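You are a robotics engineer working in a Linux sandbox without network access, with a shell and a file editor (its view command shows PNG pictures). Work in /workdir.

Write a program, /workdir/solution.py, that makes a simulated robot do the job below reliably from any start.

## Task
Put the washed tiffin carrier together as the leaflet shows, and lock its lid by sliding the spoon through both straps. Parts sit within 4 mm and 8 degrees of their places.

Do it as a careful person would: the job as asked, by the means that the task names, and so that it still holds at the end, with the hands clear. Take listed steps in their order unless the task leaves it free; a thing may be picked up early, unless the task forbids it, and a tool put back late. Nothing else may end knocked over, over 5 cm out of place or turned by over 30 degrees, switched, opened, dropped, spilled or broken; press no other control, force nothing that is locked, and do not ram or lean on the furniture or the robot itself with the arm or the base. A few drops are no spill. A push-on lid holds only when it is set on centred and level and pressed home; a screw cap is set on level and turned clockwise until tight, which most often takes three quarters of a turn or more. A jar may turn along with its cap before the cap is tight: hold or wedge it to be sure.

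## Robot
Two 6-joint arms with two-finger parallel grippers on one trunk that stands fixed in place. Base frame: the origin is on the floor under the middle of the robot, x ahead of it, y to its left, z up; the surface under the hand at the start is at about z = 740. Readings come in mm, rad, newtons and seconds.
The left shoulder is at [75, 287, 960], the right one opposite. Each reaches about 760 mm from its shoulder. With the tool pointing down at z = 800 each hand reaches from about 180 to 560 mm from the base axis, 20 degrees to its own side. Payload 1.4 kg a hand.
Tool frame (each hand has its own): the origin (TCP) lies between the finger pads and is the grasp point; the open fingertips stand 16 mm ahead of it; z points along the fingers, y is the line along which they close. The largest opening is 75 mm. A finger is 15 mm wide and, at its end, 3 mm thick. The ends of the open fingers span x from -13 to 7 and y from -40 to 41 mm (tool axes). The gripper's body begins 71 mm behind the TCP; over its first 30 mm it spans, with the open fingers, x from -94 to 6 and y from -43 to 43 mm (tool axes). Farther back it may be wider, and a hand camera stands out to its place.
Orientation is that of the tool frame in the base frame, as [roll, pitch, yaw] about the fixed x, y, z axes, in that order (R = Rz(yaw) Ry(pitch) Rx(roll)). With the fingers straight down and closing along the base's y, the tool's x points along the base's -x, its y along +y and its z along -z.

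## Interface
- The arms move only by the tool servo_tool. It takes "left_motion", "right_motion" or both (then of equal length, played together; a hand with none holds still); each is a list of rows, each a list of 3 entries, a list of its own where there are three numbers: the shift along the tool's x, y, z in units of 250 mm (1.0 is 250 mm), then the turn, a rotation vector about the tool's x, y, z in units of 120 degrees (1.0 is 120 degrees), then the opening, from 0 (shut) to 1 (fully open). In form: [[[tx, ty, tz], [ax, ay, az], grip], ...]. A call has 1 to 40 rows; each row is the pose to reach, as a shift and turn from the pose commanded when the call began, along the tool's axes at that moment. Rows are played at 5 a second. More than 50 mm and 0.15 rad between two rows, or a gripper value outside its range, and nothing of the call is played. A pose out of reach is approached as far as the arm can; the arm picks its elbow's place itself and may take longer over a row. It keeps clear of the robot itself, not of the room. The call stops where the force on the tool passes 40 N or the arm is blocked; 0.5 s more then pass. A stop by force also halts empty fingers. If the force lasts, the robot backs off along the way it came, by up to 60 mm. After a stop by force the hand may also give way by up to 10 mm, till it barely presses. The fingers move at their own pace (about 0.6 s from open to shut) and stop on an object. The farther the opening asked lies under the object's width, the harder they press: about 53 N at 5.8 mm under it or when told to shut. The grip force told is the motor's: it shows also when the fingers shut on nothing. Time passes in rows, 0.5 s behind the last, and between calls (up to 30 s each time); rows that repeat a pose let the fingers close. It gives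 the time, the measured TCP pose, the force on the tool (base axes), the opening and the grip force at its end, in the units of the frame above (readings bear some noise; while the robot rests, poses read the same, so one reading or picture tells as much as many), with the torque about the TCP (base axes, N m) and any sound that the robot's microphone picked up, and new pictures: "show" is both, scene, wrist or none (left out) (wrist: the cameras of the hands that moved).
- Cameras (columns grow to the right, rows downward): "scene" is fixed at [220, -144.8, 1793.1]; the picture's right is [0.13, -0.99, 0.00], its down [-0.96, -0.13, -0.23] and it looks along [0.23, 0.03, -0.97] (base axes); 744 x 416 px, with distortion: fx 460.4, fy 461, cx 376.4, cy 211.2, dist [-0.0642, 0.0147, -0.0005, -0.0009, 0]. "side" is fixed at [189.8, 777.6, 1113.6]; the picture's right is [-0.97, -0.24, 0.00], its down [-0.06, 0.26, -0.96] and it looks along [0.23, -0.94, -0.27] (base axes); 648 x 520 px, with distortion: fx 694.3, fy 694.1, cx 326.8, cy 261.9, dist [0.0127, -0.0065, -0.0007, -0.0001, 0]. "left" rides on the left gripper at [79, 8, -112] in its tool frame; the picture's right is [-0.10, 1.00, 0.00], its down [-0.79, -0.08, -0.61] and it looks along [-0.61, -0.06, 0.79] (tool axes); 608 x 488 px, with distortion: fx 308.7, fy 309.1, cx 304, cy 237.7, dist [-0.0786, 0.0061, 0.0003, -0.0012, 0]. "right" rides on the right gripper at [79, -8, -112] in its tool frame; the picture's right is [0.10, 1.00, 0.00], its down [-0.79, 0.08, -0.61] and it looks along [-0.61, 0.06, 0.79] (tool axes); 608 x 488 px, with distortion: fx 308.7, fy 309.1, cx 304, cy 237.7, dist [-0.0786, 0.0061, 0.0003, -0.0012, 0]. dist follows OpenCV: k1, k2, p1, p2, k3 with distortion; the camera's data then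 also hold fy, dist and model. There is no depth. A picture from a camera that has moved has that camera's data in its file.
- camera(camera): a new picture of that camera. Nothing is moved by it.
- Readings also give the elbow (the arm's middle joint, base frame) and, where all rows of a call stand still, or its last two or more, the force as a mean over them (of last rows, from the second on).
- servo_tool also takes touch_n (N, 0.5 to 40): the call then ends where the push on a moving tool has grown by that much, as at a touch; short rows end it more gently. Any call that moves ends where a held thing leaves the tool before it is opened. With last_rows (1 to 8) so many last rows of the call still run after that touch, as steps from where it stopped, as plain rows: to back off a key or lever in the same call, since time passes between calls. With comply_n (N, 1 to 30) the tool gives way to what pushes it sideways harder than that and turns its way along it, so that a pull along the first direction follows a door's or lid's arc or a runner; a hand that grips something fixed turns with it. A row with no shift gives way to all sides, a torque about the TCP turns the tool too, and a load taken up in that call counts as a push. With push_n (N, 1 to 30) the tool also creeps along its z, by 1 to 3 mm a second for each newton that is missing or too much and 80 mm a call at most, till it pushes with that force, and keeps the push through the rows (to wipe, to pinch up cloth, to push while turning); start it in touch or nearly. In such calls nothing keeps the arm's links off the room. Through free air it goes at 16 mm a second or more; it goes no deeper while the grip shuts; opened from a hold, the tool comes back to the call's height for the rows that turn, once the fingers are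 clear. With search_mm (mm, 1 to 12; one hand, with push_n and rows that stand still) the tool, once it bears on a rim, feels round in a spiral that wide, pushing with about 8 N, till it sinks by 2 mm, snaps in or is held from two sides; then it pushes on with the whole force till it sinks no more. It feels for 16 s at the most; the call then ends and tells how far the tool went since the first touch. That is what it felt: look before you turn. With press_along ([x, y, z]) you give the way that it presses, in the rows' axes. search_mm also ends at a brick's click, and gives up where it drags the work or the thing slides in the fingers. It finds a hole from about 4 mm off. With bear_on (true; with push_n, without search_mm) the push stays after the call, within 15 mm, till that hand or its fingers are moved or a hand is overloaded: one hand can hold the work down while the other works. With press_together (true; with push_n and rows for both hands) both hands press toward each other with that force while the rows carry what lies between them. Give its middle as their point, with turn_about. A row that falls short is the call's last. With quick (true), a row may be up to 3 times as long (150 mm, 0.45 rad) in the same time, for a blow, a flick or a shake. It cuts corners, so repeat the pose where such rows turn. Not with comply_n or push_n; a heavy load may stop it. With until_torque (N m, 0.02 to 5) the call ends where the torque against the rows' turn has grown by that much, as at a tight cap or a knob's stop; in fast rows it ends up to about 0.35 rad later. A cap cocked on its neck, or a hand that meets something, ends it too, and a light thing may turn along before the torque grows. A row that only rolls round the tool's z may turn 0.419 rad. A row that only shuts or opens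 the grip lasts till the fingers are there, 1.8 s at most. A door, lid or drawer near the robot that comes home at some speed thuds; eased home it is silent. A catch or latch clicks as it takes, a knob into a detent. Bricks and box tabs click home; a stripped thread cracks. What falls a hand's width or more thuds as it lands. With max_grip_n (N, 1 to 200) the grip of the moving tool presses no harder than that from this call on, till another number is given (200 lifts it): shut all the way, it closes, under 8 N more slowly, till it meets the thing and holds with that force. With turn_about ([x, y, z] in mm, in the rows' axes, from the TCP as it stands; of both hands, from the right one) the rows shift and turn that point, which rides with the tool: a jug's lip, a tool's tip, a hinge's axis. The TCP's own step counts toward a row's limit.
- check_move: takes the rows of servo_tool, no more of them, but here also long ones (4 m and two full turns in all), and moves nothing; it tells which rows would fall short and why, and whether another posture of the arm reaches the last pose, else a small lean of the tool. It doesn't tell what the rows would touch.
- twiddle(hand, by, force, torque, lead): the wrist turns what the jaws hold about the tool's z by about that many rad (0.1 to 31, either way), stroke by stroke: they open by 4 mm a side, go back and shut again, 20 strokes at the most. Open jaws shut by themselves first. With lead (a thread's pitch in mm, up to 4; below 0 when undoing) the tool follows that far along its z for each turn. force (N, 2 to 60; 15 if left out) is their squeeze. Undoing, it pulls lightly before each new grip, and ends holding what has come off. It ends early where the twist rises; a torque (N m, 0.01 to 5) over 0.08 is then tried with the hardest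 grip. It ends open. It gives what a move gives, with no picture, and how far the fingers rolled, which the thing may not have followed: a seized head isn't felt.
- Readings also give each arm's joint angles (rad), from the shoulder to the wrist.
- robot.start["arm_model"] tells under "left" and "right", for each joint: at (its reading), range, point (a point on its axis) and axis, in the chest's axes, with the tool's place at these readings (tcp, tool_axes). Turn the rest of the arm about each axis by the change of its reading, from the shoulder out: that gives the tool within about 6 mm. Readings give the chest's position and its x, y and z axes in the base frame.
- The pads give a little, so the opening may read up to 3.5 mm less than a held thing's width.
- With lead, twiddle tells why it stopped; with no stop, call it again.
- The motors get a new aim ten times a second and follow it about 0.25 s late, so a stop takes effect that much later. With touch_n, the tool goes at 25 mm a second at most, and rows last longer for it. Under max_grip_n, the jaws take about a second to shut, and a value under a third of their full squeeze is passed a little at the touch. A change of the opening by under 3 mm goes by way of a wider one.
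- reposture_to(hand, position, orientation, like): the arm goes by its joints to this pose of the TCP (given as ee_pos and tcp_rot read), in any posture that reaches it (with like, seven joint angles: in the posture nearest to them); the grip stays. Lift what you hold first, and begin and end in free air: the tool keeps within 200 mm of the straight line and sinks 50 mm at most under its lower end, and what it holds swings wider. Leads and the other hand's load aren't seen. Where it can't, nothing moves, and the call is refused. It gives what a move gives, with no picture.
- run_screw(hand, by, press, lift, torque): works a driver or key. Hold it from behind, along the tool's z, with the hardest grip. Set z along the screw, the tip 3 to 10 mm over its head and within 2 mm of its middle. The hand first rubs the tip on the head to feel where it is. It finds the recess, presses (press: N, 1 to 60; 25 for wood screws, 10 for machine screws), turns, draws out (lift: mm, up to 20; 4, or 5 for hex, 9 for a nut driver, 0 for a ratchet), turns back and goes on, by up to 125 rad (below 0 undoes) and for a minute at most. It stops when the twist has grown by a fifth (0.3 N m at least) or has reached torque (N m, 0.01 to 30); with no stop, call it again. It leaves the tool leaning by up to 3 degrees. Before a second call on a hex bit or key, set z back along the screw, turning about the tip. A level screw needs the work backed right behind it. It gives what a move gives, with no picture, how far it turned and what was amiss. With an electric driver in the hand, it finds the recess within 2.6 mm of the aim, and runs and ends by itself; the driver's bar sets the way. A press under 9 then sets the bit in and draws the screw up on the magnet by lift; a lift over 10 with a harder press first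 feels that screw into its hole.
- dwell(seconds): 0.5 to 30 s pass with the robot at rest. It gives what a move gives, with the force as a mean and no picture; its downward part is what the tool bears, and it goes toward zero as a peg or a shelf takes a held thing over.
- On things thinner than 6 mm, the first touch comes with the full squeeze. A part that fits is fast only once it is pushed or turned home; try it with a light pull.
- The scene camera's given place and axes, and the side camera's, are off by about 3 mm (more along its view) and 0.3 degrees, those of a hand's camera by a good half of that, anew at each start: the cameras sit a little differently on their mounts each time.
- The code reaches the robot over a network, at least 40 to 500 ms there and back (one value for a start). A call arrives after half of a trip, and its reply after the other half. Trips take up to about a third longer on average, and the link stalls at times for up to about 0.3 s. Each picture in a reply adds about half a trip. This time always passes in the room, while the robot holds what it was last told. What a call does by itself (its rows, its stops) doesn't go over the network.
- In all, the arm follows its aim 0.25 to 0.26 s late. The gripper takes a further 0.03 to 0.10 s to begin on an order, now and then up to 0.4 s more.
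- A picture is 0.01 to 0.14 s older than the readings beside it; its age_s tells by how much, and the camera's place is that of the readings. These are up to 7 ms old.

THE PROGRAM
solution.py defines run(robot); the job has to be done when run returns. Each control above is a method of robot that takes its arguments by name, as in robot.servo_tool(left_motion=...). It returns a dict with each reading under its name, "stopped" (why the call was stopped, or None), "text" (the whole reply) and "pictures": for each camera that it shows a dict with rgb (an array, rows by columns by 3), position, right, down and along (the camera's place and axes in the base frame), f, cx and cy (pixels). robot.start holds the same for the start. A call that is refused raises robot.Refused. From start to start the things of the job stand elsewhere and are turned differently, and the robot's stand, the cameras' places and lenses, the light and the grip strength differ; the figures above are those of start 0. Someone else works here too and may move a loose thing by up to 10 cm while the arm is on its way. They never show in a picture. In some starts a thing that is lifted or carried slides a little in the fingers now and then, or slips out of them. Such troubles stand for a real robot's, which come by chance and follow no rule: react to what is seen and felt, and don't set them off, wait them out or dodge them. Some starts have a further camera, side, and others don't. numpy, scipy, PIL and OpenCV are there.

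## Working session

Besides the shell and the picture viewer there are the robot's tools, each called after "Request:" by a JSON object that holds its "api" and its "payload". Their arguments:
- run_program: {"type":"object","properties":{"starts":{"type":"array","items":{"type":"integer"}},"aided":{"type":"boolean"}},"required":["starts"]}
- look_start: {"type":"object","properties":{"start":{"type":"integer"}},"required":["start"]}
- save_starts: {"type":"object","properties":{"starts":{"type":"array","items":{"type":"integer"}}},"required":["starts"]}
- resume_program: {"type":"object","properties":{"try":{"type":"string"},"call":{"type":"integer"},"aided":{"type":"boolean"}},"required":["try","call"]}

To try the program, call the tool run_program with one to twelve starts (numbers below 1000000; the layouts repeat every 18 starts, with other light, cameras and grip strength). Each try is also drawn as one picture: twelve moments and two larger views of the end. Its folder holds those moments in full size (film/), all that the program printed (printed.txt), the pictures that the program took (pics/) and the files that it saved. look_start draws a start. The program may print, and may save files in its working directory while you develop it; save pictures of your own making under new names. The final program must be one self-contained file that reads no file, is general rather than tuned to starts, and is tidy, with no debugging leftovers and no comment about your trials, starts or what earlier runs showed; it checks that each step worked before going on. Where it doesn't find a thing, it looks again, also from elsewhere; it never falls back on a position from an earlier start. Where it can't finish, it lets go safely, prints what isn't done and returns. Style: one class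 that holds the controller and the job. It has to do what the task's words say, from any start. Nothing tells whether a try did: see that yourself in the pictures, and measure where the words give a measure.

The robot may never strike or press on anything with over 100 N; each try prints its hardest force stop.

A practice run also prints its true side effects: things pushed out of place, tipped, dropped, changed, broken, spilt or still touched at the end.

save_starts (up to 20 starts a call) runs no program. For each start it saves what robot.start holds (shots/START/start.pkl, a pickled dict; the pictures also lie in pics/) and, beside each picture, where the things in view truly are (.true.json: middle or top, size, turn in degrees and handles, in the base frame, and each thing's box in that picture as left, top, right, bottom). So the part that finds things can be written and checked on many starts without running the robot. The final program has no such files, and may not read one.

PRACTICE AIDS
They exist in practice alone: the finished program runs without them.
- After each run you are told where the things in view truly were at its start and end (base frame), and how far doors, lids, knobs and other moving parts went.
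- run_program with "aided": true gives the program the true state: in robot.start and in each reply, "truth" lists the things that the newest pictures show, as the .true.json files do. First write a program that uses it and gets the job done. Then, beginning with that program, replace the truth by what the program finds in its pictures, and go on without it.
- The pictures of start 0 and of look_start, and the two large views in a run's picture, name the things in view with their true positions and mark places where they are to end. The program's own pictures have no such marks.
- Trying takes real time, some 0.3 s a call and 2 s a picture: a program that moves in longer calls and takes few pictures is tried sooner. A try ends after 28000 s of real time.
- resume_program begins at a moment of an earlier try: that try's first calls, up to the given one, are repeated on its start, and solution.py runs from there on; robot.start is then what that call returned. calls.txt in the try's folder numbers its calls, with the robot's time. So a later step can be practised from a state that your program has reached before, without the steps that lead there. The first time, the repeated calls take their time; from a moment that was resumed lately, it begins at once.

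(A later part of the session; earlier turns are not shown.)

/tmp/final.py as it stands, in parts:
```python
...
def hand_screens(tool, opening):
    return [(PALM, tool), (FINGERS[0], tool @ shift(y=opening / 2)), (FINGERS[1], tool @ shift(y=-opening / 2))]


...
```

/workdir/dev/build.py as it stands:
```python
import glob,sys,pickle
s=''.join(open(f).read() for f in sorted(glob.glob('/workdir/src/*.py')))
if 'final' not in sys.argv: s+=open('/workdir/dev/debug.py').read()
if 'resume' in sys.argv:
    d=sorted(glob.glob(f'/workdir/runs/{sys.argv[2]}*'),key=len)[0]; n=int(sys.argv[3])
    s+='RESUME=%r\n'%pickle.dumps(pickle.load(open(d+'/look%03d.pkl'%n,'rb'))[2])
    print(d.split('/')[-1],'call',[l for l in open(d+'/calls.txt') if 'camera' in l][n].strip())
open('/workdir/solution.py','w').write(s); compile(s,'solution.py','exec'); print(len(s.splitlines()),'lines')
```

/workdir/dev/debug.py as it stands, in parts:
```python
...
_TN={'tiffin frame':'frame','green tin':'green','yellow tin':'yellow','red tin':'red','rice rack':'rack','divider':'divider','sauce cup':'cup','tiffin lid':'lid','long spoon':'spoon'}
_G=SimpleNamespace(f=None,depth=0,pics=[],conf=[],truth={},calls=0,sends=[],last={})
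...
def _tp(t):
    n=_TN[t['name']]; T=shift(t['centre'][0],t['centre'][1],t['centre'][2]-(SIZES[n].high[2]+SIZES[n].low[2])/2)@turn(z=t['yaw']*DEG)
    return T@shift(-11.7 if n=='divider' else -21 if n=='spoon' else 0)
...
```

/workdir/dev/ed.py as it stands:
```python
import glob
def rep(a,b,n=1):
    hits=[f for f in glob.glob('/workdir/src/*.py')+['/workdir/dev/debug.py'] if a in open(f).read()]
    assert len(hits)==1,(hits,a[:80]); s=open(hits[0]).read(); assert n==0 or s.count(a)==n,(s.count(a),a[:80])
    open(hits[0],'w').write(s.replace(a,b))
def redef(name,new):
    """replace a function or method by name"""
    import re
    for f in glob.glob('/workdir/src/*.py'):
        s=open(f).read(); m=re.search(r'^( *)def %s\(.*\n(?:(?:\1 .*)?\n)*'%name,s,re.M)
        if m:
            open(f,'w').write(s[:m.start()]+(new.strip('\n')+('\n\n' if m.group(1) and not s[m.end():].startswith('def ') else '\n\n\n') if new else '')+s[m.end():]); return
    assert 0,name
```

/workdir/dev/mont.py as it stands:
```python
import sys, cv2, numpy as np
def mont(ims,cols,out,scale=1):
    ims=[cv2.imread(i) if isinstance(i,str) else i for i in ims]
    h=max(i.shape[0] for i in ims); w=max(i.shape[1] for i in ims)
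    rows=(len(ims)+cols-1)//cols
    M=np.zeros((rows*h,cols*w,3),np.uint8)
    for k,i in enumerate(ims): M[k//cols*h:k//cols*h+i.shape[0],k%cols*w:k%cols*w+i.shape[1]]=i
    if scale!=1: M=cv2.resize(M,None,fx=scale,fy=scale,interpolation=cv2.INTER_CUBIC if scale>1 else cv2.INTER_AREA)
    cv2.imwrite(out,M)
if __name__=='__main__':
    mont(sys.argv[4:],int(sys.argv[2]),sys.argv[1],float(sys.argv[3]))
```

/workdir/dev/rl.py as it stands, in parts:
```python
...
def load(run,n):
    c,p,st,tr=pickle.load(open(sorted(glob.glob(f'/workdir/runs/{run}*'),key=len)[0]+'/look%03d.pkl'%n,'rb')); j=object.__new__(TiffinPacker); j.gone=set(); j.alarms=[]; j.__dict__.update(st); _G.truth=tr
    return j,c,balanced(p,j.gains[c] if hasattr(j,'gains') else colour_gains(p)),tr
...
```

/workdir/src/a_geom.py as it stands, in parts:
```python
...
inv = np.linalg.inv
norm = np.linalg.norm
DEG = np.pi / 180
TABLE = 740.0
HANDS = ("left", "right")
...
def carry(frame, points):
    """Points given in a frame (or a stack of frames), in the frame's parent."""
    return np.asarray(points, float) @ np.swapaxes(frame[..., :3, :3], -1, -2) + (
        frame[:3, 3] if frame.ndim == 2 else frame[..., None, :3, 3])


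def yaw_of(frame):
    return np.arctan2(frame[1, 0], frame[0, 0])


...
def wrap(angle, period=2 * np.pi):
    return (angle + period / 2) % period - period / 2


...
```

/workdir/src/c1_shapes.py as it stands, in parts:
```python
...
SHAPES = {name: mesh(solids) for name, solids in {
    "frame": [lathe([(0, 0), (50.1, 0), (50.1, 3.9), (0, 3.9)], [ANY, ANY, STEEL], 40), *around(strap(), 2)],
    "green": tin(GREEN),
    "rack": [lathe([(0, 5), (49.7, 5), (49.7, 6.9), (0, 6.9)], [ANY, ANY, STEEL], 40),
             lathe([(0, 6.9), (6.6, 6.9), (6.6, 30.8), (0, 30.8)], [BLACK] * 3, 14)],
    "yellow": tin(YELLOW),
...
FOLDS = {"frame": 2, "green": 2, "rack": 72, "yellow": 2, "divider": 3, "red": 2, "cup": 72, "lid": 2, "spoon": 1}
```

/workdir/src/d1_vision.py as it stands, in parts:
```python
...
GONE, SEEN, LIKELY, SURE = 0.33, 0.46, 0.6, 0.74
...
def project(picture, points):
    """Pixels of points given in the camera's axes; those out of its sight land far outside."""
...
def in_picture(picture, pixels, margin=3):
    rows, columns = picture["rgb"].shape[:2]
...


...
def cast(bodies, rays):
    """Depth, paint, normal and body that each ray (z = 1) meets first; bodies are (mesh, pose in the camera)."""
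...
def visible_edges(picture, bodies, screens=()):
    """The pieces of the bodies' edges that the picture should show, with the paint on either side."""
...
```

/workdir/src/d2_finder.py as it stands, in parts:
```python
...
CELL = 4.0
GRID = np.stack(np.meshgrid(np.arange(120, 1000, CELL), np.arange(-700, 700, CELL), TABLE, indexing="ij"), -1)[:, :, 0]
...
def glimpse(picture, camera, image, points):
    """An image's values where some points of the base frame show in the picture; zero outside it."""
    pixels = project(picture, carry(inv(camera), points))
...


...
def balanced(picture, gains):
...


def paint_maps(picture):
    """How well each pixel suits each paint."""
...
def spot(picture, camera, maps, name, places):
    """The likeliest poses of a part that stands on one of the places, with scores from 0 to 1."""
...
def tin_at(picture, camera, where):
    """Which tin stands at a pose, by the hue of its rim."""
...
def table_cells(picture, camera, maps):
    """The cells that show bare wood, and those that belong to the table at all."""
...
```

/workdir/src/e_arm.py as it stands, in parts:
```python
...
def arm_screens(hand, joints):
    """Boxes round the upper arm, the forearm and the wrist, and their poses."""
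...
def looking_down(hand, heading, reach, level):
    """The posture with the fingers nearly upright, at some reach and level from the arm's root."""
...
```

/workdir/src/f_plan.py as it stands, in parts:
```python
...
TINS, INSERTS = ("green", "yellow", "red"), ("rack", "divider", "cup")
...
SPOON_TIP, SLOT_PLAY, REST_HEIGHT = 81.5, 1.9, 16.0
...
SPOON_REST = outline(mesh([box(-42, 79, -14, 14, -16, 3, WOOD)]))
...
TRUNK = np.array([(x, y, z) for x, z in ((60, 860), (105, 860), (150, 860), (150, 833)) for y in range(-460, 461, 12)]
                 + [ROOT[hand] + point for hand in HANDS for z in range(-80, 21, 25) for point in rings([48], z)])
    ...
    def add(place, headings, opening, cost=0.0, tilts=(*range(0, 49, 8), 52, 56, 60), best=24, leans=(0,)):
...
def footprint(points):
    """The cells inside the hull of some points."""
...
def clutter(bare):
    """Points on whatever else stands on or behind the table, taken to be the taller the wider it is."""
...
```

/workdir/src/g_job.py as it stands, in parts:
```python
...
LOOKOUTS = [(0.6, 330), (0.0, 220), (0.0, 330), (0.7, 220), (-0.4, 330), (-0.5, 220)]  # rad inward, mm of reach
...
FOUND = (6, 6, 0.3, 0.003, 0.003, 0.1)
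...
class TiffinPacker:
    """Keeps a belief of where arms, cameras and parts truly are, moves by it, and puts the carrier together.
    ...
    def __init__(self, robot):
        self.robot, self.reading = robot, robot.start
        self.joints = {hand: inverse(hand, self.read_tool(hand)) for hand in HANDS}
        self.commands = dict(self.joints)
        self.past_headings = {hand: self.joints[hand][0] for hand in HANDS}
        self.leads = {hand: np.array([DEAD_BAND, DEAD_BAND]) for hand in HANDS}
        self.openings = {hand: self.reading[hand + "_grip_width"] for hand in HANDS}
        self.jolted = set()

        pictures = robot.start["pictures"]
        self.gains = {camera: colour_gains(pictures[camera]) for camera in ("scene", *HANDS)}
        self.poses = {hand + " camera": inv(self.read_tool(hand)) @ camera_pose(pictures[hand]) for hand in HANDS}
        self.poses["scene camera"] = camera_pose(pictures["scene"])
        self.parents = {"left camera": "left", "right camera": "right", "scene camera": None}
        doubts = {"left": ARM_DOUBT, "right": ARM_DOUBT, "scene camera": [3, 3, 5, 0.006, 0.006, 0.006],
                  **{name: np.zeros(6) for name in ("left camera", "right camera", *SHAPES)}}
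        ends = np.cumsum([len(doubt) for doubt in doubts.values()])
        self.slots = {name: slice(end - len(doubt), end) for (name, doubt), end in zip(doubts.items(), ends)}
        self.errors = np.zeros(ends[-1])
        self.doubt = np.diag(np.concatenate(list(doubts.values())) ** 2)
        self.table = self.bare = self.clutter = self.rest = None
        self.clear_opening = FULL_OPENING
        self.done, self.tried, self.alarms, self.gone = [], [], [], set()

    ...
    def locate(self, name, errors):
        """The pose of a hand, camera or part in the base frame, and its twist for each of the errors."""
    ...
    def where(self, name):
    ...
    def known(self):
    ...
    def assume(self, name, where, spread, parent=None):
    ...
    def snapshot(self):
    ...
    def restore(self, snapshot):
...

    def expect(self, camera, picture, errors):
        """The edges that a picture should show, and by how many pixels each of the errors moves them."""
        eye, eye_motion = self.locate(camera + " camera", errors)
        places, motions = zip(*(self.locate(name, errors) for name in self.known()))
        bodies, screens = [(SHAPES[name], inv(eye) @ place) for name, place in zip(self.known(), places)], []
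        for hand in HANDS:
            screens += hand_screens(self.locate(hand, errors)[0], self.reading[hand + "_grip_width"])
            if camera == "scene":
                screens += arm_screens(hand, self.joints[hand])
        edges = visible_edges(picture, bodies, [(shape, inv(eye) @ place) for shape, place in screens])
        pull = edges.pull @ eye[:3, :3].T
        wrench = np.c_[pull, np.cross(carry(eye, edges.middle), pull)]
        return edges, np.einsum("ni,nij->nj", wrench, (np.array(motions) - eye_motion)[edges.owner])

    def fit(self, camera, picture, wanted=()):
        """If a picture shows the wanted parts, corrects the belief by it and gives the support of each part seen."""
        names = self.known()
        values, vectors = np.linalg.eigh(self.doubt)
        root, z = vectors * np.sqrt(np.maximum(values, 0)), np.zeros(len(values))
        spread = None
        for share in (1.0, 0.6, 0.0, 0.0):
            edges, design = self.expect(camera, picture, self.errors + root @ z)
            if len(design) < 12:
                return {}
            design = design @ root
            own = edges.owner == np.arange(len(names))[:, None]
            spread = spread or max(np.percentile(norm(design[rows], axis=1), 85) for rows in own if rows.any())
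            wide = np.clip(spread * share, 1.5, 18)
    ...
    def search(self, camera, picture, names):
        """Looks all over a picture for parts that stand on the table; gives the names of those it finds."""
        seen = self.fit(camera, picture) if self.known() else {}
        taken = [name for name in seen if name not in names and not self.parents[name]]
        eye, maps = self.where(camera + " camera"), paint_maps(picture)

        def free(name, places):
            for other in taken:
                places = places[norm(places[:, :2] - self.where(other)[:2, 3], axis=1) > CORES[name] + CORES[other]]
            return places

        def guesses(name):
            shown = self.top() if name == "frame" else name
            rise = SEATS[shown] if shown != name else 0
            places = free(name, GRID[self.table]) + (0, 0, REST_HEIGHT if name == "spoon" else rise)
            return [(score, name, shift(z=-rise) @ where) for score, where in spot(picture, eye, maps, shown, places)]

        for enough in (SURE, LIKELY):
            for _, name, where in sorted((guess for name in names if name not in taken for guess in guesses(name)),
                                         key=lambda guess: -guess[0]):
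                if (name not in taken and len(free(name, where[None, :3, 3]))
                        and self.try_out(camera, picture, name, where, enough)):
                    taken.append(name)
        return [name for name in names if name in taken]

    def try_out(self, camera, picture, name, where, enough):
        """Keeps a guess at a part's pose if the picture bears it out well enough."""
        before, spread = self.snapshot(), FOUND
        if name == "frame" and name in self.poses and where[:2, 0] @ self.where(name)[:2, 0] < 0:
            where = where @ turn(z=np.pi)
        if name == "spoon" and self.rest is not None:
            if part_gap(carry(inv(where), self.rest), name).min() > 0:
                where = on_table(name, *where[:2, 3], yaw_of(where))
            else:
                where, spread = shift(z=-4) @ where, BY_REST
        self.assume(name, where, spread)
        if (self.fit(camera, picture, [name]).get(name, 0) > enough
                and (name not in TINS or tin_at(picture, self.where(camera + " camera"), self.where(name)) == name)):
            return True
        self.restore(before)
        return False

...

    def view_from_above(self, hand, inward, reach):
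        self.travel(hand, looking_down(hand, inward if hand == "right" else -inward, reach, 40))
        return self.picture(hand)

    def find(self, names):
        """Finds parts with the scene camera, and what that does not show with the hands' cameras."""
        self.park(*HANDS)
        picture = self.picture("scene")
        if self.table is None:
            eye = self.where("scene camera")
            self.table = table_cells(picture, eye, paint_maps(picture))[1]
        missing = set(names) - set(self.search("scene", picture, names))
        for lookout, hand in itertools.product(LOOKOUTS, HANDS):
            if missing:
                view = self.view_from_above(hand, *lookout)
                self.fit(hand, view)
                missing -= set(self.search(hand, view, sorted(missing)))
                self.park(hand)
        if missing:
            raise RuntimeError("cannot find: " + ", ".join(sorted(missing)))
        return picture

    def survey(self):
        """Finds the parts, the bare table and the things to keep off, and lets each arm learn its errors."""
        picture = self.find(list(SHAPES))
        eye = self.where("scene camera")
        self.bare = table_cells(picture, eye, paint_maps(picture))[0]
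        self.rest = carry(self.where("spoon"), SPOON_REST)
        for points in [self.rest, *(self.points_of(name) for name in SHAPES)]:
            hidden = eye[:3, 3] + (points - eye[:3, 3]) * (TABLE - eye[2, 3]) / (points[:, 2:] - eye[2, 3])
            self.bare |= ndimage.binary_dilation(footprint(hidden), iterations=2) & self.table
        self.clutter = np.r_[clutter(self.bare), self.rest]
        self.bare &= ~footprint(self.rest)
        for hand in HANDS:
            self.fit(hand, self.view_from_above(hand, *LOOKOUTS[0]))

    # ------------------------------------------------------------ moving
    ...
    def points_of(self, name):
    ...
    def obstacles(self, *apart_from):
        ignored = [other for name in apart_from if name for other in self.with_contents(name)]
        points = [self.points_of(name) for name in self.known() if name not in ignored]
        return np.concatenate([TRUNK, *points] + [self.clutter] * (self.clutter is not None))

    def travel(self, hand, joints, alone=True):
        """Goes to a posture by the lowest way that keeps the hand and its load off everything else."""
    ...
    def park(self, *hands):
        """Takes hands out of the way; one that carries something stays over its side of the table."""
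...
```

```bash
cd /workdir && cat > /tmp/e1.py <<'E'
exec(open('/workdir/dev/ed.py').read())
rep('''    def expect(self, camera, picture, errors):
''','''    def screens(self, camera, errors):
        """The pieces of the robot that may be in a camera's way, with their poses in its axes."""
        eye, screens = self.locate(camera + " camera", errors)[0], []
        for hand in HANDS:
            screens += hand_screens(self.locate(hand, errors)[0], self.reading[hand + "_grip_width"])
            if camera == "scene":
                screens += arm_screens(hand, self.joints[hand])
        return [(shape, inv(eye) @ place) for shape, place in screens]

    def shows(self, camera, picture, points):
        """Tells which points lie within a picture and not behind the robot."""
        ahead = carry(inv(self.where(camera + " camera")), points).reshape(-1, 3)
        screened = cast(self.screens(camera, self.errors), ahead / ahead[:, 2:])[3] >= 0
        return (in_picture(picture, project(picture, ahead)) & ~screened).reshape(points.shape[:-1])

    def expect(self, camera, picture, errors):
''')
rep('''        bodies, screens = [(SHAPES[name], inv(eye) @ place) for name, place in zip(self.known(), places)], []
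        for hand in HANDS:
            screens += hand_screens(self.locate(hand, errors)[0], self.reading[hand + "_grip_width"])
            if camera == "scene":
                screens += arm_screens(hand, self.joints[hand])
        edges = visible_edges(picture, bodies, [(shape, inv(eye) @ place) for shape, place in screens])
''','''        bodies = [(SHAPES[name], inv(eye) @ place) for name, place in zip(self.known(), places)]
        edges = visible_edges(picture, bodies, self.screens(camera, errors))
''')
E
python3 /tmp/e1.py; cat > dev/ft3.py <<'E'
# evidence of every guess, right or wrong
exec(open('/workdir/dev/rl.py').read())
import json,time,multiprocessing as mp
def allguess(j,c,p,al,tag):
    R=[]; eye=j.where(c+' camera'); maps=paint_maps(p); table=table_cells(p,eye,maps)[1]
    if not table.any(): return R
    for n in SHAPES:
        if n not in al: continue
        for rank,(sc,w) in enumerate(spot(p,eye,maps,n,GRID[table]+(0,0,REST_HEIGHT*(n=='spoon')))):
            b=j.snapshot(); j.assume(n,w,FOUND); s=j.fit(c,p,[n]).get(n,0)
            if s>.52:
                k=_G.conf[-1][0]; D=inv(_tp(al[n]))@j.where(n); e=norm(D[:2,3]); y=wrap(yaw_of(D),2*np.pi/FOLDS[n])/DEG
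                col=n not in TINS or tin_at(p,j.where(c+' camera'),j.where(n))==n
                near=min(al,key=lambda m:norm((_tp(al[m])-j.where(n))[:2,3])); dn=norm((_tp(al[near])-j.where(n))[:2,3])
                if col: R.append((tag,c,n,rank,sc,s,k,j.shows(c,p,j.points_of(n)).mean(),e,y,near if dn<45 else ''))
            j.restore(b)
    return R
def shot(s):
    st=pickle.load(open(f'/workdir/shots/{s}/start.pkl','rb'))
    j=TiffinPacker(SimpleNamespace(start=st))
    al={_TN[t['name']]:t for f in glob.glob(f'/workdir/shots/{s}/pics/*.true.json') for t in json.load(open(f))['things'] if t['name'] in _TN}
    return sum((allguess(j,c,balanced(st['pictures'][c],j.gains[c]),al,s) for c in ('scene',HANDS[s%2])),[])
with mp.Pool(2) as P: R=sum(P.map(shot,eval(sys.argv[1]),1),[])
pickle.dump(R,open('/tmp/guesses.pkl','wb')); print(len(R))
E
time python3 dev/ft3.py "[0,9,11,12,15,22,26,27,34,36,38,41,42,44,48,54,59,60,61,66,72,78,83,84,94,95,97,1,2,3,4,5,6,7,8,10]"
```

```text
1267
real	5m54.189s
user	11m18.399s
sys	0m12.756s
```

```bash
cd /workdir && cat > /tmp/t1.py <<'E'
import pickle,numpy as np,cv2
R=pickle.load(open('/tmp/guesses.pkl','rb'))
good=lambda r: r[8]<(22 if r[1]=='scene' else 45) and abs(r[9])<(6 if r[1]=='scene' else 10)
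best={}
for r in R:
    if good(r): k=r[:3]; best[k]=max(best.get(k,r),r,key=lambda r:r[5])
G=list(best.values()); B=[r for r in R if not good(r)]
print(len(G),len(B))
ev=lambda r:(r[5]-.5)*r[6]**.5
seen=set()
for r in sorted(B,key=lambda r:-ev(r)):
    if r[:3] in seen: continue
    seen.add(r[:3])
    if ev(r)>1.0: print('B',r[0],r[1][0],r[2],'rk%d sc%.2f s%.2f n%d sh%.2f e%.0f y%.0f'%r[3:10],r[10],'ev%.1f'%ev(r),'*' if r[:3] in best else '')
for r in sorted(G,key=ev):
    if ev(r)<1.9 and r[7]>.75: print('G',r[0],r[1][0],r[2],'rk%d sc%.2f s%.2f n%d sh%.2f'%r[3:8],'ev%.1f'%ev(r))
E
python3 /tmp/t1.py
```

```text
468 596
B 59 s frame rk9 sc0.73 s0.85 n122 sh0.99 e27 y0 frame ev3.9 *
B 2 s frame rk9 sc0.71 s0.86 n116 sh1.00 e25 y1 frame ev3.9 *
B 44 s frame rk11 sc0.70 s0.85 n114 sh1.00 e32 y-1 frame ev3.7 *
B 27 s frame rk10 sc0.61 s0.83 n123 sh1.00 e23 y-2 frame ev3.6 *
B 95 s cup rk0 sc0.87 s0.87 n86 sh1.00 e23 y-0 cup ev3.4 *
B 3 r cup rk3 sc0.53 s0.85 n88 sh1.00 e54 y-2  ev3.3 *
B 8 l yellow rk11 sc0.49 s0.78 n139 sh1.00 e54 y1  ev3.3 *
B 44 s cup rk1 sc0.65 s0.87 n78 sh1.00 e29 y-0 cup ev3.3 *
B 27 s yellow rk8 sc0.69 s0.84 n89 sh0.74 e33 y1 yellow ev3.2 *
B 8 l cup rk2 sc0.60 s0.85 n82 sh1.00 e52 y0  ev3.2 *
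B 1 r cup rk4 sc0.55 s0.84 n86 sh1.00 e45 y-0  ev3.2 *
B 8 s frame rk4 sc0.68 s0.82 n89 sh0.87 e23 y0 frame ev3.0 *
B 26 l cup rk2 sc0.59 s0.83 n75 sh1.00 e50 y0  ev2.9 *
B 61 s yellow rk12 sc0.59 s0.76 n124 sh1.00 e25 y-0 yellow ev2.9 *
B 44 l cup rk4 sc0.42 s0.86 n56 sh0.69 e54 y-0  ev2.7 *
B 97 s cup rk0 sc0.88 s0.83 n62 sh1.00 e24 y-1 cup ev2.6 *
B 78 s red rk2 sc0.66 s0.84 n60 sh0.49 e22 y3 red ev2.6 *
B 0 l cup rk3 sc0.47 s0.77 n86 sh1.00 e47 y-2  ev2.5 
B 26 s yellow rk5 sc0.65 s0.73 n117 sh1.00 e460 y-84 lid ev2.5 *
B 34 s frame rk4 sc0.60 s0.74 n100 sh1.00 e24 y-1 frame ev2.4 *
B 72 l cup rk1 sc0.61 s0.80 n63 sh0.80 e51 y-2  ev2.4 
B 97 s rack rk4 sc0.68 s0.82 n55 sh1.00 e26 y-0 rack ev2.4 *
B 54 l cup rk3 sc0.44 s0.86 n42 sh0.56 e54 y-2  ev2.3 
B 72 l divider rk0 sc0.98 s0.79 n62 sh1.00 e52 y-6  ev2.3 
B 36 l cup rk0 sc0.87 s0.75 n86 sh1.00 e65 y-2  ev2.3 *
B 44 l spoon rk1 sc0.78 s0.78 n60 sh1.00 e48 y0  ev2.2 *
B 41 s yellow rk3 sc0.74 s0.69 n124 sh1.00 e395 y-74 lid ev2.2 *
B 22 s yellow rk1 sc0.68 s0.70 n118 sh1.00 e544 y-13 lid ev2.1 *
B 0 s yellow rk9 sc0.68 s0.71 n102 sh0.81 e518 y42 lid ev2.1 *
B 38 l cup rk0 sc0.64 s0.83 n39 sh0.49 e60 y-2  ev2.1 *
B 83 s frame rk10 sc0.65 s0.68 n127 sh1.00 e18 y8 frame ev2.1 *
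B 94 s yellow rk4 sc0.67 s0.69 n114 sh0.97 e535 y-13 lid ev2.0 *
B 8 s rack rk3 sc0.67 s0.86 n30 sh0.89 e155 y1 frame ev2.0 *
B 9 s rack rk0 sc0.89 s0.79 n46 sh1.00 e208 y-1 frame ev2.0 
B 41 s spoon rk4 sc0.49 s0.83 n34 sh0.53 e25 y0 spoon ev1.9 *
B 12 s yellow rk1 sc0.68 s0.67 n126 sh1.00 e466 y82 lid ev1.9 *
B 48 s yellow rk5 sc0.70 s0.68 n117 sh1.00 e478 y82 lid ev1.9 *
B 36 s spoon rk2 sc0.76 s0.88 n24 sh0.32 e23 y1 spoon ev1.9 *
B 72 l spoon rk1 sc0.73 s0.75 n58 sh1.00 e64 y-5  ev1.9 *
B 6 s yellow rk10 sc0.66 s0.66 n139 sh1.00 e464 y-81 lid ev1.8 *
B 84 s yellow rk2 sc0.74 s0.66 n130 sh1.00 e481 y82 lid ev1.8 
B 42 l spoon rk3 sc0.67 s0.74 n57 sh1.00 e50 y-5  ev1.8 *
B 9 s yellow rk6 sc0.70 s0.65 n137 sh1.00 e515 y89 lid ev1.8 *
B 59 r cup rk4 sc0.43 s0.69 n88 sh1.00 e48 y0  ev1.8 *
B 1 r divider rk5 sc0.43 s0.76 n45 sh0.93 e57 y-2  ev1.8 *
B 78 l cup rk0 sc0.77 s0.78 n39 sh0.55 e60 y-2  ev1.8 *
B 34 s yellow rk2 sc0.66 s0.68 n96 sh0.84 e476 y15 lid ev1.7 *
B 61 s red rk1 sc0.72 s0.71 n67 sh0.56 e6 y13 red ev1.7 *
B 72 s yellow rk1 sc0.48 s0.78 n38 sh0.31 e5 y-88 yellow ev1.7 *
B 11 s red rk2 sc0.57 s0.84 n25 sh0.27 e5 y53 red ev1.7 *
B 84 s red rk1 sc0.63 s0.81 n29 sh0.29 e4 y60 red ev1.7 *
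B 5 s yellow rk2 sc0.70 s0.64 n137 sh1.00 e399 y-74 lid ev1.7 *
B 10 s yellow rk2 sc0.64 s0.65 n125 sh1.00 e580 y-18 lid ev1.7 *
B 48 s cup rk4 sc0.49 s0.69 n77 sh1.00 e30 y-2 cup ev1.6 *
B 2 s spoon rk3 sc0.72 s0.71 n56 sh1.00 e26 y0 spoon ev1.6 *
B 41 s red rk5 sc0.56 s0.83 n23 sh0.25 e7 y66 red ev1.6 *
B 2 l frame rk2 sc0.57 s0.72 n52 sh0.39 e27 y-54 frame ev1.6 *
B 6 l cup rk0 sc0.51 s0.86 n19 sh0.30 e67 y-2  ev1.6 
B 94 l lid rk11 sc0.69 s0.78 n31 sh0.39 e532 y17 yellow ev1.5 *
B 59 r rack rk1 sc0.69 s0.89 n16 sh0.26 e289 y-2 lid ev1.5 *
B 9 r yellow rk2 sc0.59 s0.64 n127 sh1.00 e10 y16 yellow ev1.5 *
B 2 s cup rk2 sc0.56 s0.67 n83 sh1.00 e24 y-2 cup ev1.5 *
B 9 r lid rk9 sc0.74 s0.73 n45 sh0.57 e176 y-60 green ev1.5 *
B 95 r rack rk1 sc0.73 s0.86 n17 sh0.31 e269 y-2 lid ev1.5 *
B 3 s frame rk8 sc0.75 s0.66 n88 sh1.00 e17 y-89 frame ev1.5 *
B 4 l rack rk4 sc0.65 s0.86 n17 sh0.29 e145 y-2 frame ev1.5 *
B 66 s yellow rk2 sc0.68 s0.79 n25 sh0.21 e2 y-78 yellow ev1.5 *
B 41 r rack rk1 sc0.71 s0.86 n16 sh0.28 e270 y-2 lid ev1.5 *
B 0 l spoon rk3 sc0.66 s0.69 n58 sh1.00 e65 y-7  ev1.5 *
B 5 r rack rk1 sc0.71 s0.87 n15 sh0.28 e269 y-2  ev1.4 *
B 3 s yellow rk10 sc0.67 s0.63 n130 sh1.00 e443 y-90 lid ev1.4 *
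B 54 l spoon rk2 sc0.69 s0.69 n58 sh1.00 e63 y-6  ev1.4 *
B 12 s spoon rk1 sc0.43 s0.88 n14 sh0.21 e64 y1  ev1.4 
B 94 s frame rk12 sc0.78 s0.67 n73 sh1.00 e16 y20 frame ev1.4 *
B 22 l lid rk4 sc0.79 s0.66 n74 sh0.93 e51 y0  ev1.4 *
B 15 s yellow rk8 sc0.64 s0.62 n126 sh1.00 e402 y-0 lid ev1.4 *
B 42 l divider rk7 sc0.69 s0.69 n54 sh1.00 e50 y1  ev1.4 *
B 12 s green rk1 sc0.51 s0.66 n79 sh0.63 e10 y-51 green ev1.4 *
B 38 l rack rk1 sc0.70 s0.67 n61 sh1.00 e341 y2 lid ev1.4 *
B 44 s spoon rk3 sc0.68 s0.69 n52 sh0.95 e33 y0 spoon ev1.3 *
B 60 s frame rk7 sc0.64 s0.69 n46 sh0.50 e140 y29 rack ev1.3 
B 84 s cup rk3 sc0.52 s0.64 n85 sh1.00 e41 y-2 cup ev1.3 *
B 61 r rack rk2 sc0.65 s0.80 n18 sh0.32 e136 y-0 frame ev1.3 *
B 54 s lid rk3 sc0.76 s0.86 n13 sh0.16 e194 y-15 green ev1.3 
B 11 s frame rk3 sc0.75 s0.85 n13 sh0.19 e6 y8 frame ev1.3 
B 54 s spoon rk3 sc0.68 s0.72 n34 sh0.47 e54 y-179  ev1.3 *
B 22 s red rk2 sc0.54 s0.76 n23 sh0.24 e11 y-53 red ev1.3 *
B 27 r frame rk11 sc0.61 s0.63 n101 sh0.81 e19 y-60 frame ev1.3 *
B 54 l frame rk4 sc0.58 s0.66 n62 sh0.54 e38 y-36 frame ev1.3 *
B 5 s green rk1 sc0.73 s0.64 n85 sh0.65 e7 y-22 green ev1.2 *
B 26 s cup rk4 sc0.52 s0.65 n72 sh1.00 e27 y-0 cup ev1.2 *
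B 83 r rack rk2 sc0.63 s0.80 n17 sh0.29 e168 y-1 frame ev1.2 *
B 15 r rack rk1 sc0.73 s0.79 n18 sh0.34 e305 y-0 lid ev1.2 *
B 54 s green rk1 sc0.42 s0.81 n16 sh0.16 e4 y-64 green ev1.2 *
B 11 r rack rk4 sc0.64 s0.79 n18 sh0.32 e159 y-1 frame ev1.2 *
B 41 r lid rk12 sc0.45 s0.79 n18 sh0.28 e39 y-34 lid ev1.2 *
B 10 s cup rk3 sc0.50 s0.64 n75 sh1.00 e24 y-2 cup ev1.2 *
B 60 s cup rk0 sc0.45 s0.67 n47 sh0.69 e306 y-2 spoon ev1.2 
B 1 s yellow rk3 sc0.71 s0.63 n83 sh0.60 e458 y18 lid ev1.2 *
B 12 s cup rk3 sc0.50 s0.64 n76 sh1.00 e48 y-2  ev1.2 *
B 36 s frame rk5 sc0.62 s0.69 n37 sh0.39 e167 y60  ev1.2 
B 8 s spoon rk1 sc0.69 s0.69 n32 sh0.44 e57 y-178  ev1.1 *
B 11 s yellow rk7 sc0.56 s0.63 n70 sh0.48 e180 y44  ev1.1 
B 72 s spoon rk2 sc0.77 s0.64 n59 sh1.00 e24 y0 spoon ev1.1 *
B 4 s red rk1 sc0.67 s0.63 n69 sh0.60 e3 y-11 red ev1.1 *
B 48 s spoon rk1 sc0.68 s0.65 n54 sh1.00 e46 y179  ev1.1 *
B 42 s rack rk4 sc0.70 s0.66 n46 sh1.00 e322 y-2 lid ev1.1 *
B 6 l rack rk3 sc0.65 s0.80 n12 sh0.20 e131 y-2 frame ev1.1 *
B 41 s frame rk5 sc0.59 s0.63 n67 sh0.91 e27 y-85 frame ev1.1 *
B 41 r green rk1 sc0.89 s0.59 n141 sh1.00 e15 y-15 green ev1.0 *
B 22 s cup rk1 sc0.58 s0.62 n75 sh1.00 e28 y-1 cup ev1.0 *
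B 95 s frame rk12 sc0.73 s0.60 n107 sh0.97 e30 y-18 frame ev1.0 *
B 10 s lid rk12 sc0.71 s0.65 n46 sh0.56 e578 y46 red ev1.0 *
B 6 s cup rk4 sc0.48 s0.61 n86 sh1.00 e46 y-2  ev1.0 *
B 44 l lid rk0 sc0.80 s0.63 n58 sh0.72 e578 y-56 red ev1.0 
B 27 s lid rk2 sc0.82 s0.61 n83 sh1.00 e186 y-61 green ev1.0 *
B 38 s frame rk11 sc0.68 s0.59 n119 sh1.00 e153 y-9 rack ev1.0 *
B 34 l cup rk3 sc0.54 s0.61 n87 sh1.00 e68 y-1  ev1.0 *
G 42 s cup rk0 sc0.65 s0.60 n67 sh1.00 ev0.9
G 38 l lid rk0 sc0.86 s0.69 n75 sh0.99 ev1.6
G 2 s divider rk0 sc1.01 s0.81 n30 sh1.00 ev1.7
G 10 s divider rk0 sc1.01 s0.79 n34 sh1.00 ev1.7
G 27 s divider rk0 sc0.96 s0.80 n37 sh1.00 ev1.8
G 54 s divider rk0 sc1.01 s0.82 n31 sh1.00 ev1.8
G 3 r spoon rk0 sc0.41 s0.74 n58 sh1.00 ev1.9
```

```bash
cd /workdir && cat > /tmp/e1.py <<'E'
exec(open('/workdir/dev/ed.py').read())
redef('table_cells','''
def wood_cells(picture, camera, maps):
    return ndimage.binary_opening(ndimage.uniform_filter(glimpse(picture, camera, maps[WOOD], GRID), 3) > 0.5)


def table_cells(wood):
    """The largest stretch of wood, with its gaps filled in."""
    labels, _ = ndimage.label(ndimage.binary_dilation(wood, iterations=4))
    wood = wood & (labels == np.bincount(labels[wood], minlength=1).argmax())
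    near = ndimage.distance_transform_edt(~wood, CELL) < 130
    return ndimage.distance_transform_edt(near, CELL) > 115
''')
rep('''        self.table = self.bare = self.clutter = self.rest = None
''','''        self.table = self.bare = np.zeros(GRID.shape[:2], bool)
        self.clutter = self.rest = np.zeros((0, 3))
''')
rep('''[TRUNK, *points] + [self.clutter] * (self.clutter is not None))''','''[TRUNK, self.clutter, *points])''')
rep('''        if name == "spoon" and self.rest is not None:''','''        if name == "spoon" and len(self.rest):''')
rep('''        eye, maps = self.where(camera + " camera"), paint_maps(picture)

''','''        eye, maps = self.where(camera + " camera"), paint_maps(picture)
        table = GRID[self.table | table_cells(wood_cells(picture, eye, maps))]

''')
rep('''free(name, GRID[self.table])''','''free(name, table)''')
rep('''    def expect(self, camera, picture, errors):
''','''    def in_view(self, camera, picture, name):
        return self.shows(camera, picture, self.points_of(name)).mean() > 0.7

    def expect(self, camera, picture, errors):
''')
rep('''        if (self.fit(camera, picture, [name]).get(name, 0) > enough
''','''        if (self.fit(camera, picture, [name]).get(name, 0) > enough and self.in_view(camera, picture, name)
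''')
redef('view_from_above','''
    def look_round(self, hand, lookout, missing=()):
        """Takes a picture from high up and searches it for the parts that are missing or not where they should be.

        Gives the picture, and the parts that it shows.
        """
        inward, reach = lookout
        self.travel(hand, looking_down(hand, inward if hand == "right" else -inward, reach, 40))
        picture = self.picture(hand)
        seen = self.fit(hand, picture)
        astray = {name for name in self.known()
                  if name not in seen and not self.parents[name] and self.in_view(hand, picture, name)}
        found = self.search(hand, picture, sorted({*missing, *astray})) if missing or astray else []
        return picture, {*found, *(name for name in seen if seen[name] > LIKELY)}
''')
redef('find','''
    def find(self, names):
        """Finds parts with the scene camera, and what that does not show with the hands' cameras."""
        self.park(*HANDS)
        picture = self.picture("scene")
        missing = set(names) - set(self.search("scene", picture, names))
        for lookout, hand in itertools.product(LOOKOUTS, HANDS):
            if missing:
                missing -= self.look_round(hand, lookout, missing)[1]
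                self.park(hand)
        if missing:
            raise RuntimeError("cannot find: " + ", ".join(sorted(missing)))
        return picture

    def chart(self, camera, picture):
        """The cells where a picture shows wood, those that the parts hide in it, and those that it covers at all."""
        eye, hidden = self.where(camera + " camera"), False
        for points in [carry(self.where("spoon"), SPOON_REST), *map(self.points_of, SHAPES)]:
            hidden |= footprint(eye[:3, 3] + (points - eye[:3, 3]) * (TABLE - eye[2, 3]) / (points[:, 2:] - eye[2, 3]))
        return np.array([wood_cells(picture, eye, paint_maps(picture)), ndimage.binary_dilation(hidden, iterations=2),
                         self.shows(camera, picture, GRID)])
''')
redef('survey','''
    def survey(self):
        """Finds the parts, the bare table and the things to keep off, and lets each arm learn its errors."""
        charts = wood, hidden, covered = self.chart("scene", self.find(list(SHAPES)))
        for lookout, hand in itertools.product(LOOKOUTS[:4], HANDS):
            workplace = footprint(np.concatenate([self.points_of(name) for name in SHAPES]))
            if lookout == LOOKOUTS[0] or covered[ndimage.binary_dilation(workplace, iterations=10)].mean() < 0.98:
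                picture, seen = self.look_round(hand, lookout)
                if len(seen) > 1:
                    charts |= self.chart(hand, picture) & ~covered
        self.table, self.rest = table_cells(wood), carry(self.where("spoon"), SPOON_REST)
        clear = self.table & (wood | hidden)
        self.bare, self.clutter = clear & ~footprint(self.rest), np.r_[clutter(clear), self.rest]
''')
rep('''        names = self.known()
        values, vectors''','''        names = self.known()
        if not names:
            return {}
        values, vectors''')
rep('''seen = self.fit(camera, picture) if self.known() else {}''','''seen = self.fit(camera, picture)''')
E
python3 /tmp/e1.py; grep -n "self.rest" src/*.py; sed -n '/^def spot/,/^def tin_at/p' src/d2_finder.py; sed -n '/def elbow_room/,/def pick/p' src/g_job.py
```

```text
src/g_job.py:58:        self.clutter = self.rest = np.zeros((0, 3))
src/g_job.py:242:            self.restore(before)
src/g_job.py:243:        self.restore(outcome)
src/g_job.py:293:        if name == "spoon" and len(self.rest):
src/g_job.py:294:            if part_gap(carry(inv(where), self.rest), name).min() > 0:
src/g_job.py:302:        self.restore(before)
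src/g_job.py:355:        self.table, self.rest = table_cells(wood), carry(self.where("spoon"), SPOON_REST)
src/g_job.py:357:        self.bare, self.clutter = clear & ~footprint(self.rest), np.r_[clutter(clear), self.rest]
src/g_job.py:585:        self.restore(before)
def spot(picture, camera, maps, name, places):
    """The likeliest poses of a part that stands on one of the places, with scores from 0 to 1."""
    def score(lots, yaws):
        shares = [glimpse(picture, camera, maps[paint], places[:, None, None] + points @ about(2, -yaws)).mean(2)
                  for paint, points in lots]
        return np.exp(np.log(np.array(shares) + 0.03).mean(0))

    round_lots, other_lots = landmarks(name)
    places = places[np.argsort(-score(round_lots, np.zeros(1))[:, 0])[:500]]
    yaws = np.arange(0, 360 if name == "frame" else 360 // FOLDS[name], 3 if name == "spoon" else 6) * DEG
    scores, found = score(round_lots + other_lots, yaws), []
    for _ in range(5):
        best = scores.max(1).argmax()
        peaks = scores[best] * (scores[best] == ndimage.maximum_filter1d(scores[best], 5, mode="wrap"))
        found += [(peaks[k], pose(places[best]) @ turn(z=yaws[k])) for k in np.argsort(-peaks)[:3] if peaks[k] > 0.4]
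        scores[norm(places - places[best], axis=1) < 30] = 0
    return found


def tin_at(picture, camera, where):
    def elbow_room(self, *apart_from):
        """For each cell, the distance to the nearest thing or to the table's edge."""
        free = self.bare.copy()
        for name in self.known():
            if name not in apart_from and self.parents[name] is None:
                free &= ~footprint(self.points_of(name))
        return ndimage.distance_transform_edt(free, CELL)

    def spare_places(self, name, keep_clear=None):
        """Goals on the bare table for a part: roomy ones, near to the part and handy for an arm."""
        spare = self.elbow_room(name) - min(SIZES[name].radius, 64)
        if keep_clear is not None:
            spare = np.minimum(spare, norm(GRID[..., :2] - keep_clear, axis=2) - 78 - max(SIZES[name].radius, 50))
        reach = np.min([norm(GRID - ROOT[hand], axis=2) for hand in HANDS], 0)
        cost = ((np.maximum(20 - spare, 0) / 10) ** 2 + np.where(spare < 3, np.inf, 0) + ((reach - 420) / 110) ** 4
                + norm(GRID - self.where(name)[:3, 3], axis=2) / 400)
        goals = []
        while cost.min() < 10 and len(goals) < 72:
            place = GRID.reshape(-1, 3)[cost.argmin()]
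            for yaw in range(0, 360, 30):
                goal = on_table(name, *place[:2], yaw * DEG)
                goals.append((goal, shift(z=40) @ goal, cost.min()))
            cost[norm(GRID - place, axis=2) < 70] = np.inf
        if not goals:
            raise RuntimeError(f"no room to set the {name} down")
        return goals

    # ------------------------------------------------------------ handling

    def pick(self, name, goals):
```

```bash
cd /workdir && cat > /tmp/e1.py <<'E'
exec(open('/workdir/dev/ed.py').read())
rep('''    for _ in range(5):
        best = scores''','''    for _ in range(min(5, len(places))):
        best = scores''')
E
python3 /tmp/e1.py; python3 dev/build.py final && python3 -m pyflakes solution.py; awk 'length>120' solution.py; python3 dev/build.py
```

```text
1736 lines
1835 lines
python3.13: No module named pyflakes
```

Request:
{"api": "run_program", "payload": {"starts": [95,83,59,97,98], "aided": true}}

```text
start 95: the program ran to its end; ended at 1216 s after 457 calls; force stops 0; side effects: tf spoon is still touched; picture: runs/043_start95/film.png
truly, at the start (base frame, mm): tiffin frame middle [446.0, 0.0, 820.0], turned -90.0 degrees; green tin middle [290.0, -231.0, 763.0], turned -58.0 degrees; yellow tin middle [495.0, 237.0, 763.0], turned -107.0 degrees; red tin middle [286.0, 284.0, 763.0], turned 114.0 degrees; rice rack middle [322.0, 88.0, 755.0], turned -98.0 degrees; divider middle [309.0, -67.0, 755.0], turned 8.0 degrees; sauce cup middle [540.0, 32.0, 754.0], turned 100.0 degrees; tiffin lid middle [476.0, -168.0, 762.0], turned -2.0 degrees; long spoon middle [225.0, -4.0, 757.0], turned -94.0 degrees; spoon rest middle [225.0, -1.0, 748.0], turned -94.0 degrees; new washer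 middle [341.0, 425.0, 759.0], turned -90.0 degrees; knurled headgear middle [426.0, 415.0, 778.0], turned -90.0 degrees; thumb nut middle [256.0, 430.0, 748.0], turned -90.0 degrees; tiffin leaflet middle [685.0, 0.0, 873.0], turned -90.0 degrees
truly, at the end (base frame, mm): tiffin frame middle [446.0, 0.0, 820.0], turned -90.0 degrees; green tin middle [446.0, -1.0, 767.0], turned 90.0 degrees; yellow tin middle [446.0, 0.0, 809.0], turned -90.0 degrees; red tin middle [446.0, 0.0, 851.0], turned -90.0 degrees; rice rack middle [446.0, 1.0, 766.0], turned -166.0 degrees; divider middle [446.0, -11.0, 808.0], turned -90.0 degrees; sauce cup middle [446.0, 0.0, 849.0], turned 27.0 degrees; tiffin lid middle [446.0, 1.0, 890.0], turned -90.0 degrees; long spoon middle [380.0, -215.0, 817.0], turned 119.0 degrees; spoon rest middle [225.0, -1.0, 748.0], turned -94.0 degrees; thumb nut middle [256.0, 430.0, 748.0], turned -90.0 degrees; cross handle middle [261.0, 675.0, 746.0], turned -75.0 degrees; tiffin leaflet middle [685.0, 0.0, 873.0], turned -90.0 degrees; new washer middle [341.0, 425.0, 759.0], turned -90.0 degrees; knurled headgear middle [426.0, 415.0, 778.0], turned -90.0 degrees; scrap tray middle [391.0, 715.0, 753.0], turned -88.0 degrees
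Trying again: lost sight of the spoon.
Trying again: lost sight of the spoon.
Trying again: lost sight of the spoon.
Trying again: lost sight of the spoon.
Trying again: lost sight of the spoon.
Trying again: lost sight of the spoon.
Trying again: lost sight of the spoon.
Trying again: lost sight of the spoon.
Stopped: the spoon could not be put in its place. Not done: spoon.

start 83: the program ran to its end; ended at 840 s after 411 calls; force stops 0; side effects: none; picture: runs/043_start83/film.png
truly, at the start (base frame, mm): tiffin frame middle [533.0, 20.0, 820.0], turned 153.0 degrees; green tin middle [335.0, -244.0, 763.0], turned -3.0 degrees; yellow tin middle [519.0, 207.0, 763.0], turned -6.0 degrees; red tin middle [321.0, 196.0, 763.0], turned -65.0 degrees; rice rack middle [369.0, 28.0, 755.0], turned -89.0 degrees; divider middle [379.0, -92.0, 755.0], turned 171.0 degrees; sauce cup middle [576.0, -173.0, 754.0], turned 62.0 degrees; tiffin lid middle [536.0, -300.0, 762.0], turned 1.0 degrees; long spoon middle [269.0, -46.0, 757.0], turned -90.0 degrees; spoon rest middle [269.0, -43.0, 748.0], turned -90.0 degrees; thumb nut middle [306.0, 380.0, 748.0], turned -90.0 degrees; new washer middle [391.0, 375.0, 759.0], turned -90.0 degrees; knurled headgear middle [476.0, 365.0, 778.0], turned -90.0 degrees
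truly, at the end (base frame, mm): tiffin frame middle [427.0, 22.0, 820.0], turned 90.0 degrees; green tin middle [427.0, 22.0, 767.0], turned 90.0 degrees; yellow tin middle [426.0, 22.0, 809.0], turned -90.0 degrees; red tin middle [428.0, 22.0, 851.0], turned -90.0 degrees; rice rack middle [426.0, 23.0, 766.0], turned -160.0 degrees; divider middle [416.0, 28.0, 808.0], turned 150.0 degrees; sauce cup middle [427.0, 22.0, 849.0], turned 62.0 degrees; tiffin lid middle [427.0, 22.0, 890.0], turned -90.0 degrees; long spoon middle [426.0, 1.0, 881.0], turned -90.0 degrees; spoon rest middle [269.0, -43.0, 748.0], turned -90.0 degrees; thumb nut middle [306.0, 380.0, 748.0], turned -90.0 degrees; cross handle middle [311.0, 625.0, 746.0], turned -75.0 degrees; new washer middle [391.0, 375.0, 759.0], turned -90.0 degrees

start 59: the program ran to its end; ended at 790 s after 361 calls; force stops 0; side effects: none; picture: runs/043_start59/film.png
truly, at the start (base frame, mm): tiffin frame middle [446.0, 0.0, 820.0], turned -90.0 degrees; green tin middle [290.0, -231.0, 763.0], turned -58.0 degrees; yellow tin middle [495.0, 237.0, 763.0], turned -107.0 degrees; red tin middle [286.0, 284.0, 763.0], turned 114.0 degrees; rice rack middle [322.0, 88.0, 755.0], turned -98.0 degrees; divider middle [309.0, -67.0, 755.0], turned 8.0 degrees; sauce cup middle [540.0, 32.0, 754.0], turned 100.0 degrees; tiffin lid middle [476.0, -168.0, 762.0], turned -2.0 degrees; long spoon middle [225.0, -4.0, 757.0], turned -94.0 degrees; spoon rest middle [225.0, -1.0, 748.0], turned -94.0 degrees; new washer middle [341.0, 425.0, 759.0], turned -90.0 degrees; knurled headgear middle [426.0, 415.0, 778.0], turned -90.0 degrees; thumb nut middle [256.0, 430.0, 748.0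], turned -90.0 degrees; bell cover middle [496.0, 500.0, 760.0], turned -90.0 degrees; tiffin leaflet middle [685.0, 0.0, 873.0], turned -90.0 degrees
truly, at the end (base frame, mm): tiffin frame middle [446.0, 0.0, 820.0], turned -90.0 degrees; green tin middle [446.0, 0.0, 767.0], turned 90.0 degrees; yellow tin middle [446.0, 0.0, 809.0], turned -90.0 degrees; red tin middle [446.0, 1.0, 851.0], turned -90.0 degrees; rice rack middle [446.0, 0.0, 766.0], turned -158.0 degrees; divider middle [446.0, -12.0, 808.0], turned -90.0 degrees; sauce cup middle [446.0, 0.0, 849.0], turned 11.0 degrees; tiffin lid middle [445.0, 0.0, 890.0], turned -90.0 degrees; long spoon middle [446.0, -21.0, 881.0], turned -90.0 degrees; spoon rest middle [225.0, -1.0, 748.0], turned -94.0 degrees; thumb nut middle [256.0, 430.0, 748.0], turned -90.0 degrees; cross handle middle [261.0, 675.0, 746.0], turned -75.0 degrees; new washer middle [341.0, 425.0, 759.0], turned -90.0 degrees; knurled headgear middle [426.0, 415.0, 778.0], turned -90.0 degrees

start 97: the program ran to its end; ended at 721 s after 364 calls; force stops 0; side effects: none; picture: runs/043_start97/film.png
truly, at the start (base frame, mm): tiffin frame middle [542.0, -80.0, 820.0], turned -91.0 degrees; green tin middle [338.0, -406.0, 763.0], turned 143.0 degrees; yellow tin middle [500.0, 149.0, 763.0], turned -96.0 degrees; red tin middle [335.0, 141.0, 763.0], turned 122.0 degrees; rice rack middle [420.0, -128.0, 755.0], turned -90.0 degrees; divider middle [359.0, -249.0, 755.0], turned -91.0 degrees; sauce cup middle [509.0, -244.0, 754.0], turned -124.0 degrees; tiffin lid middle [539.0, -381.0, 762.0], turned -6.0 degrees; long spoon middle [269.0, -119.0, 757.0], turned -95.0 degrees; spoon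 rest middle [269.0, -116.0, 748.0], turned -95.0 degrees; thumb nut middle [306.0, 280.0, 748.0], turned -90.0 degrees; new washer middle [391.0, 275.0, 759.0], turned -90.0 degrees; knurled headgear middle [476.0, 265.0, 778.0], turned -90.0 degrees
truly, at the end (base frame, mm): tiffin frame middle [425.0, 1.0, 820.0], turned -90.0 degrees; green tin middle [425.0, 1.0, 767.0], turned -90.0 degrees; yellow tin middle [424.0, 2.0, 809.0], turned -90.0 degrees; red tin middle [424.0, 2.0, 851.0], turned 91.0 degrees; rice rack middle [424.0, 0.0, 766.0], turned -89.0 degrees; divider middle [426.0, -10.0, 808.0], turned -90.0 degrees; sauce cup middle [425.0, 2.0, 849.0], turned -64.0 degrees; tiffin lid middle [426.0, 1.0, 890.0], turned 91.0 degrees; long spoon middle [424.0, -20.0, 881.0], turned -90.0 degrees; spoon rest middle [269.0, -116.0, 748.0], turned -95.0 degrees; cross handle middle [311.0, 525.0, 746.0], turned -75.0 degrees; thumb nut middle [306.0, 280.0, 748.0], turned -90.0 degrees; scrap tray middle [441.0, 565.0, 753.0], turned -88.0 degrees

start 98: the program ran to its end; ended at 875 s after 406 calls; force stops 0; side effects: none; picture: runs/043_start98/film.png
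truly, at the start (base frame, mm): tiffin frame middle [567.0, -133.0, 820.0], turned -84.0 degrees; green tin middle [359.0, -391.0, 763.0], turned -154.0 degrees; yellow tin middle [559.0, 84.0, 763.0], turned 76.0 degrees; red tin middle [391.0, 138.0, 763.0], turned 113.0 degrees; rice rack middle [421.0, -101.0, 755.0], turned -91.0 degrees; divider middle [417.0, -238.0, 755.0], turned -36.0 degrees; sauce cup middle [539.0, -304.0, 754.0], turned 130.0 degrees; tiffin lid middle [737.0, -349.0, 762.0], turned -8.0 degrees; long spoon middle [312.0, -132.0, 757.0], turned -92.0 degrees; spoon rest middle [312.0, -129.0, 748.0], turned -92.0 degrees; thumb nut middle [356.0, 280.0, 748.0], turned -90.0 degrees; new washer middle [441.0, 275.0, 759.0], turned -90.0 degrees; knurled headgear middle [526.0, 265.0, 778.0], turned -90.0 degrees
truly, at the end (base frame, mm): tiffin frame middle [425.0, -12.0, 820.0], turned -90.0 degrees; green tin middle [425.0, -13.0, 767.0], turned -89.0 degrees; yellow tin middle [424.0, -12.0, 809.0], turned 90.0 degrees; red tin middle [424.0, -11.0, 851.0], turned 91.0 degrees; rice rack middle [424.0, -13.0, 766.0], turned -160.0 degrees; divider middle [425.0, -23.0, 808.0], turned -89.0 degrees; sauce cup middle [425.0, -12.0, 849.0], turned 160.0 degrees; tiffin lid middle [425.0, -12.0, 890.0], turned 90.0 degrees; long spoon middle [425.0, -32.0, 881.0], turned -89.0 degrees; spoon rest middle [312.0, -129.0, 748.0], turned -92.0 degrees; cross handle middle [361.0, 525.0, 746.0], turned -75.0 degrees; thumb nut middle [356.0, 280.0, 748.0], turned -90.0 degrees
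Trying again: the rack has gone.
```

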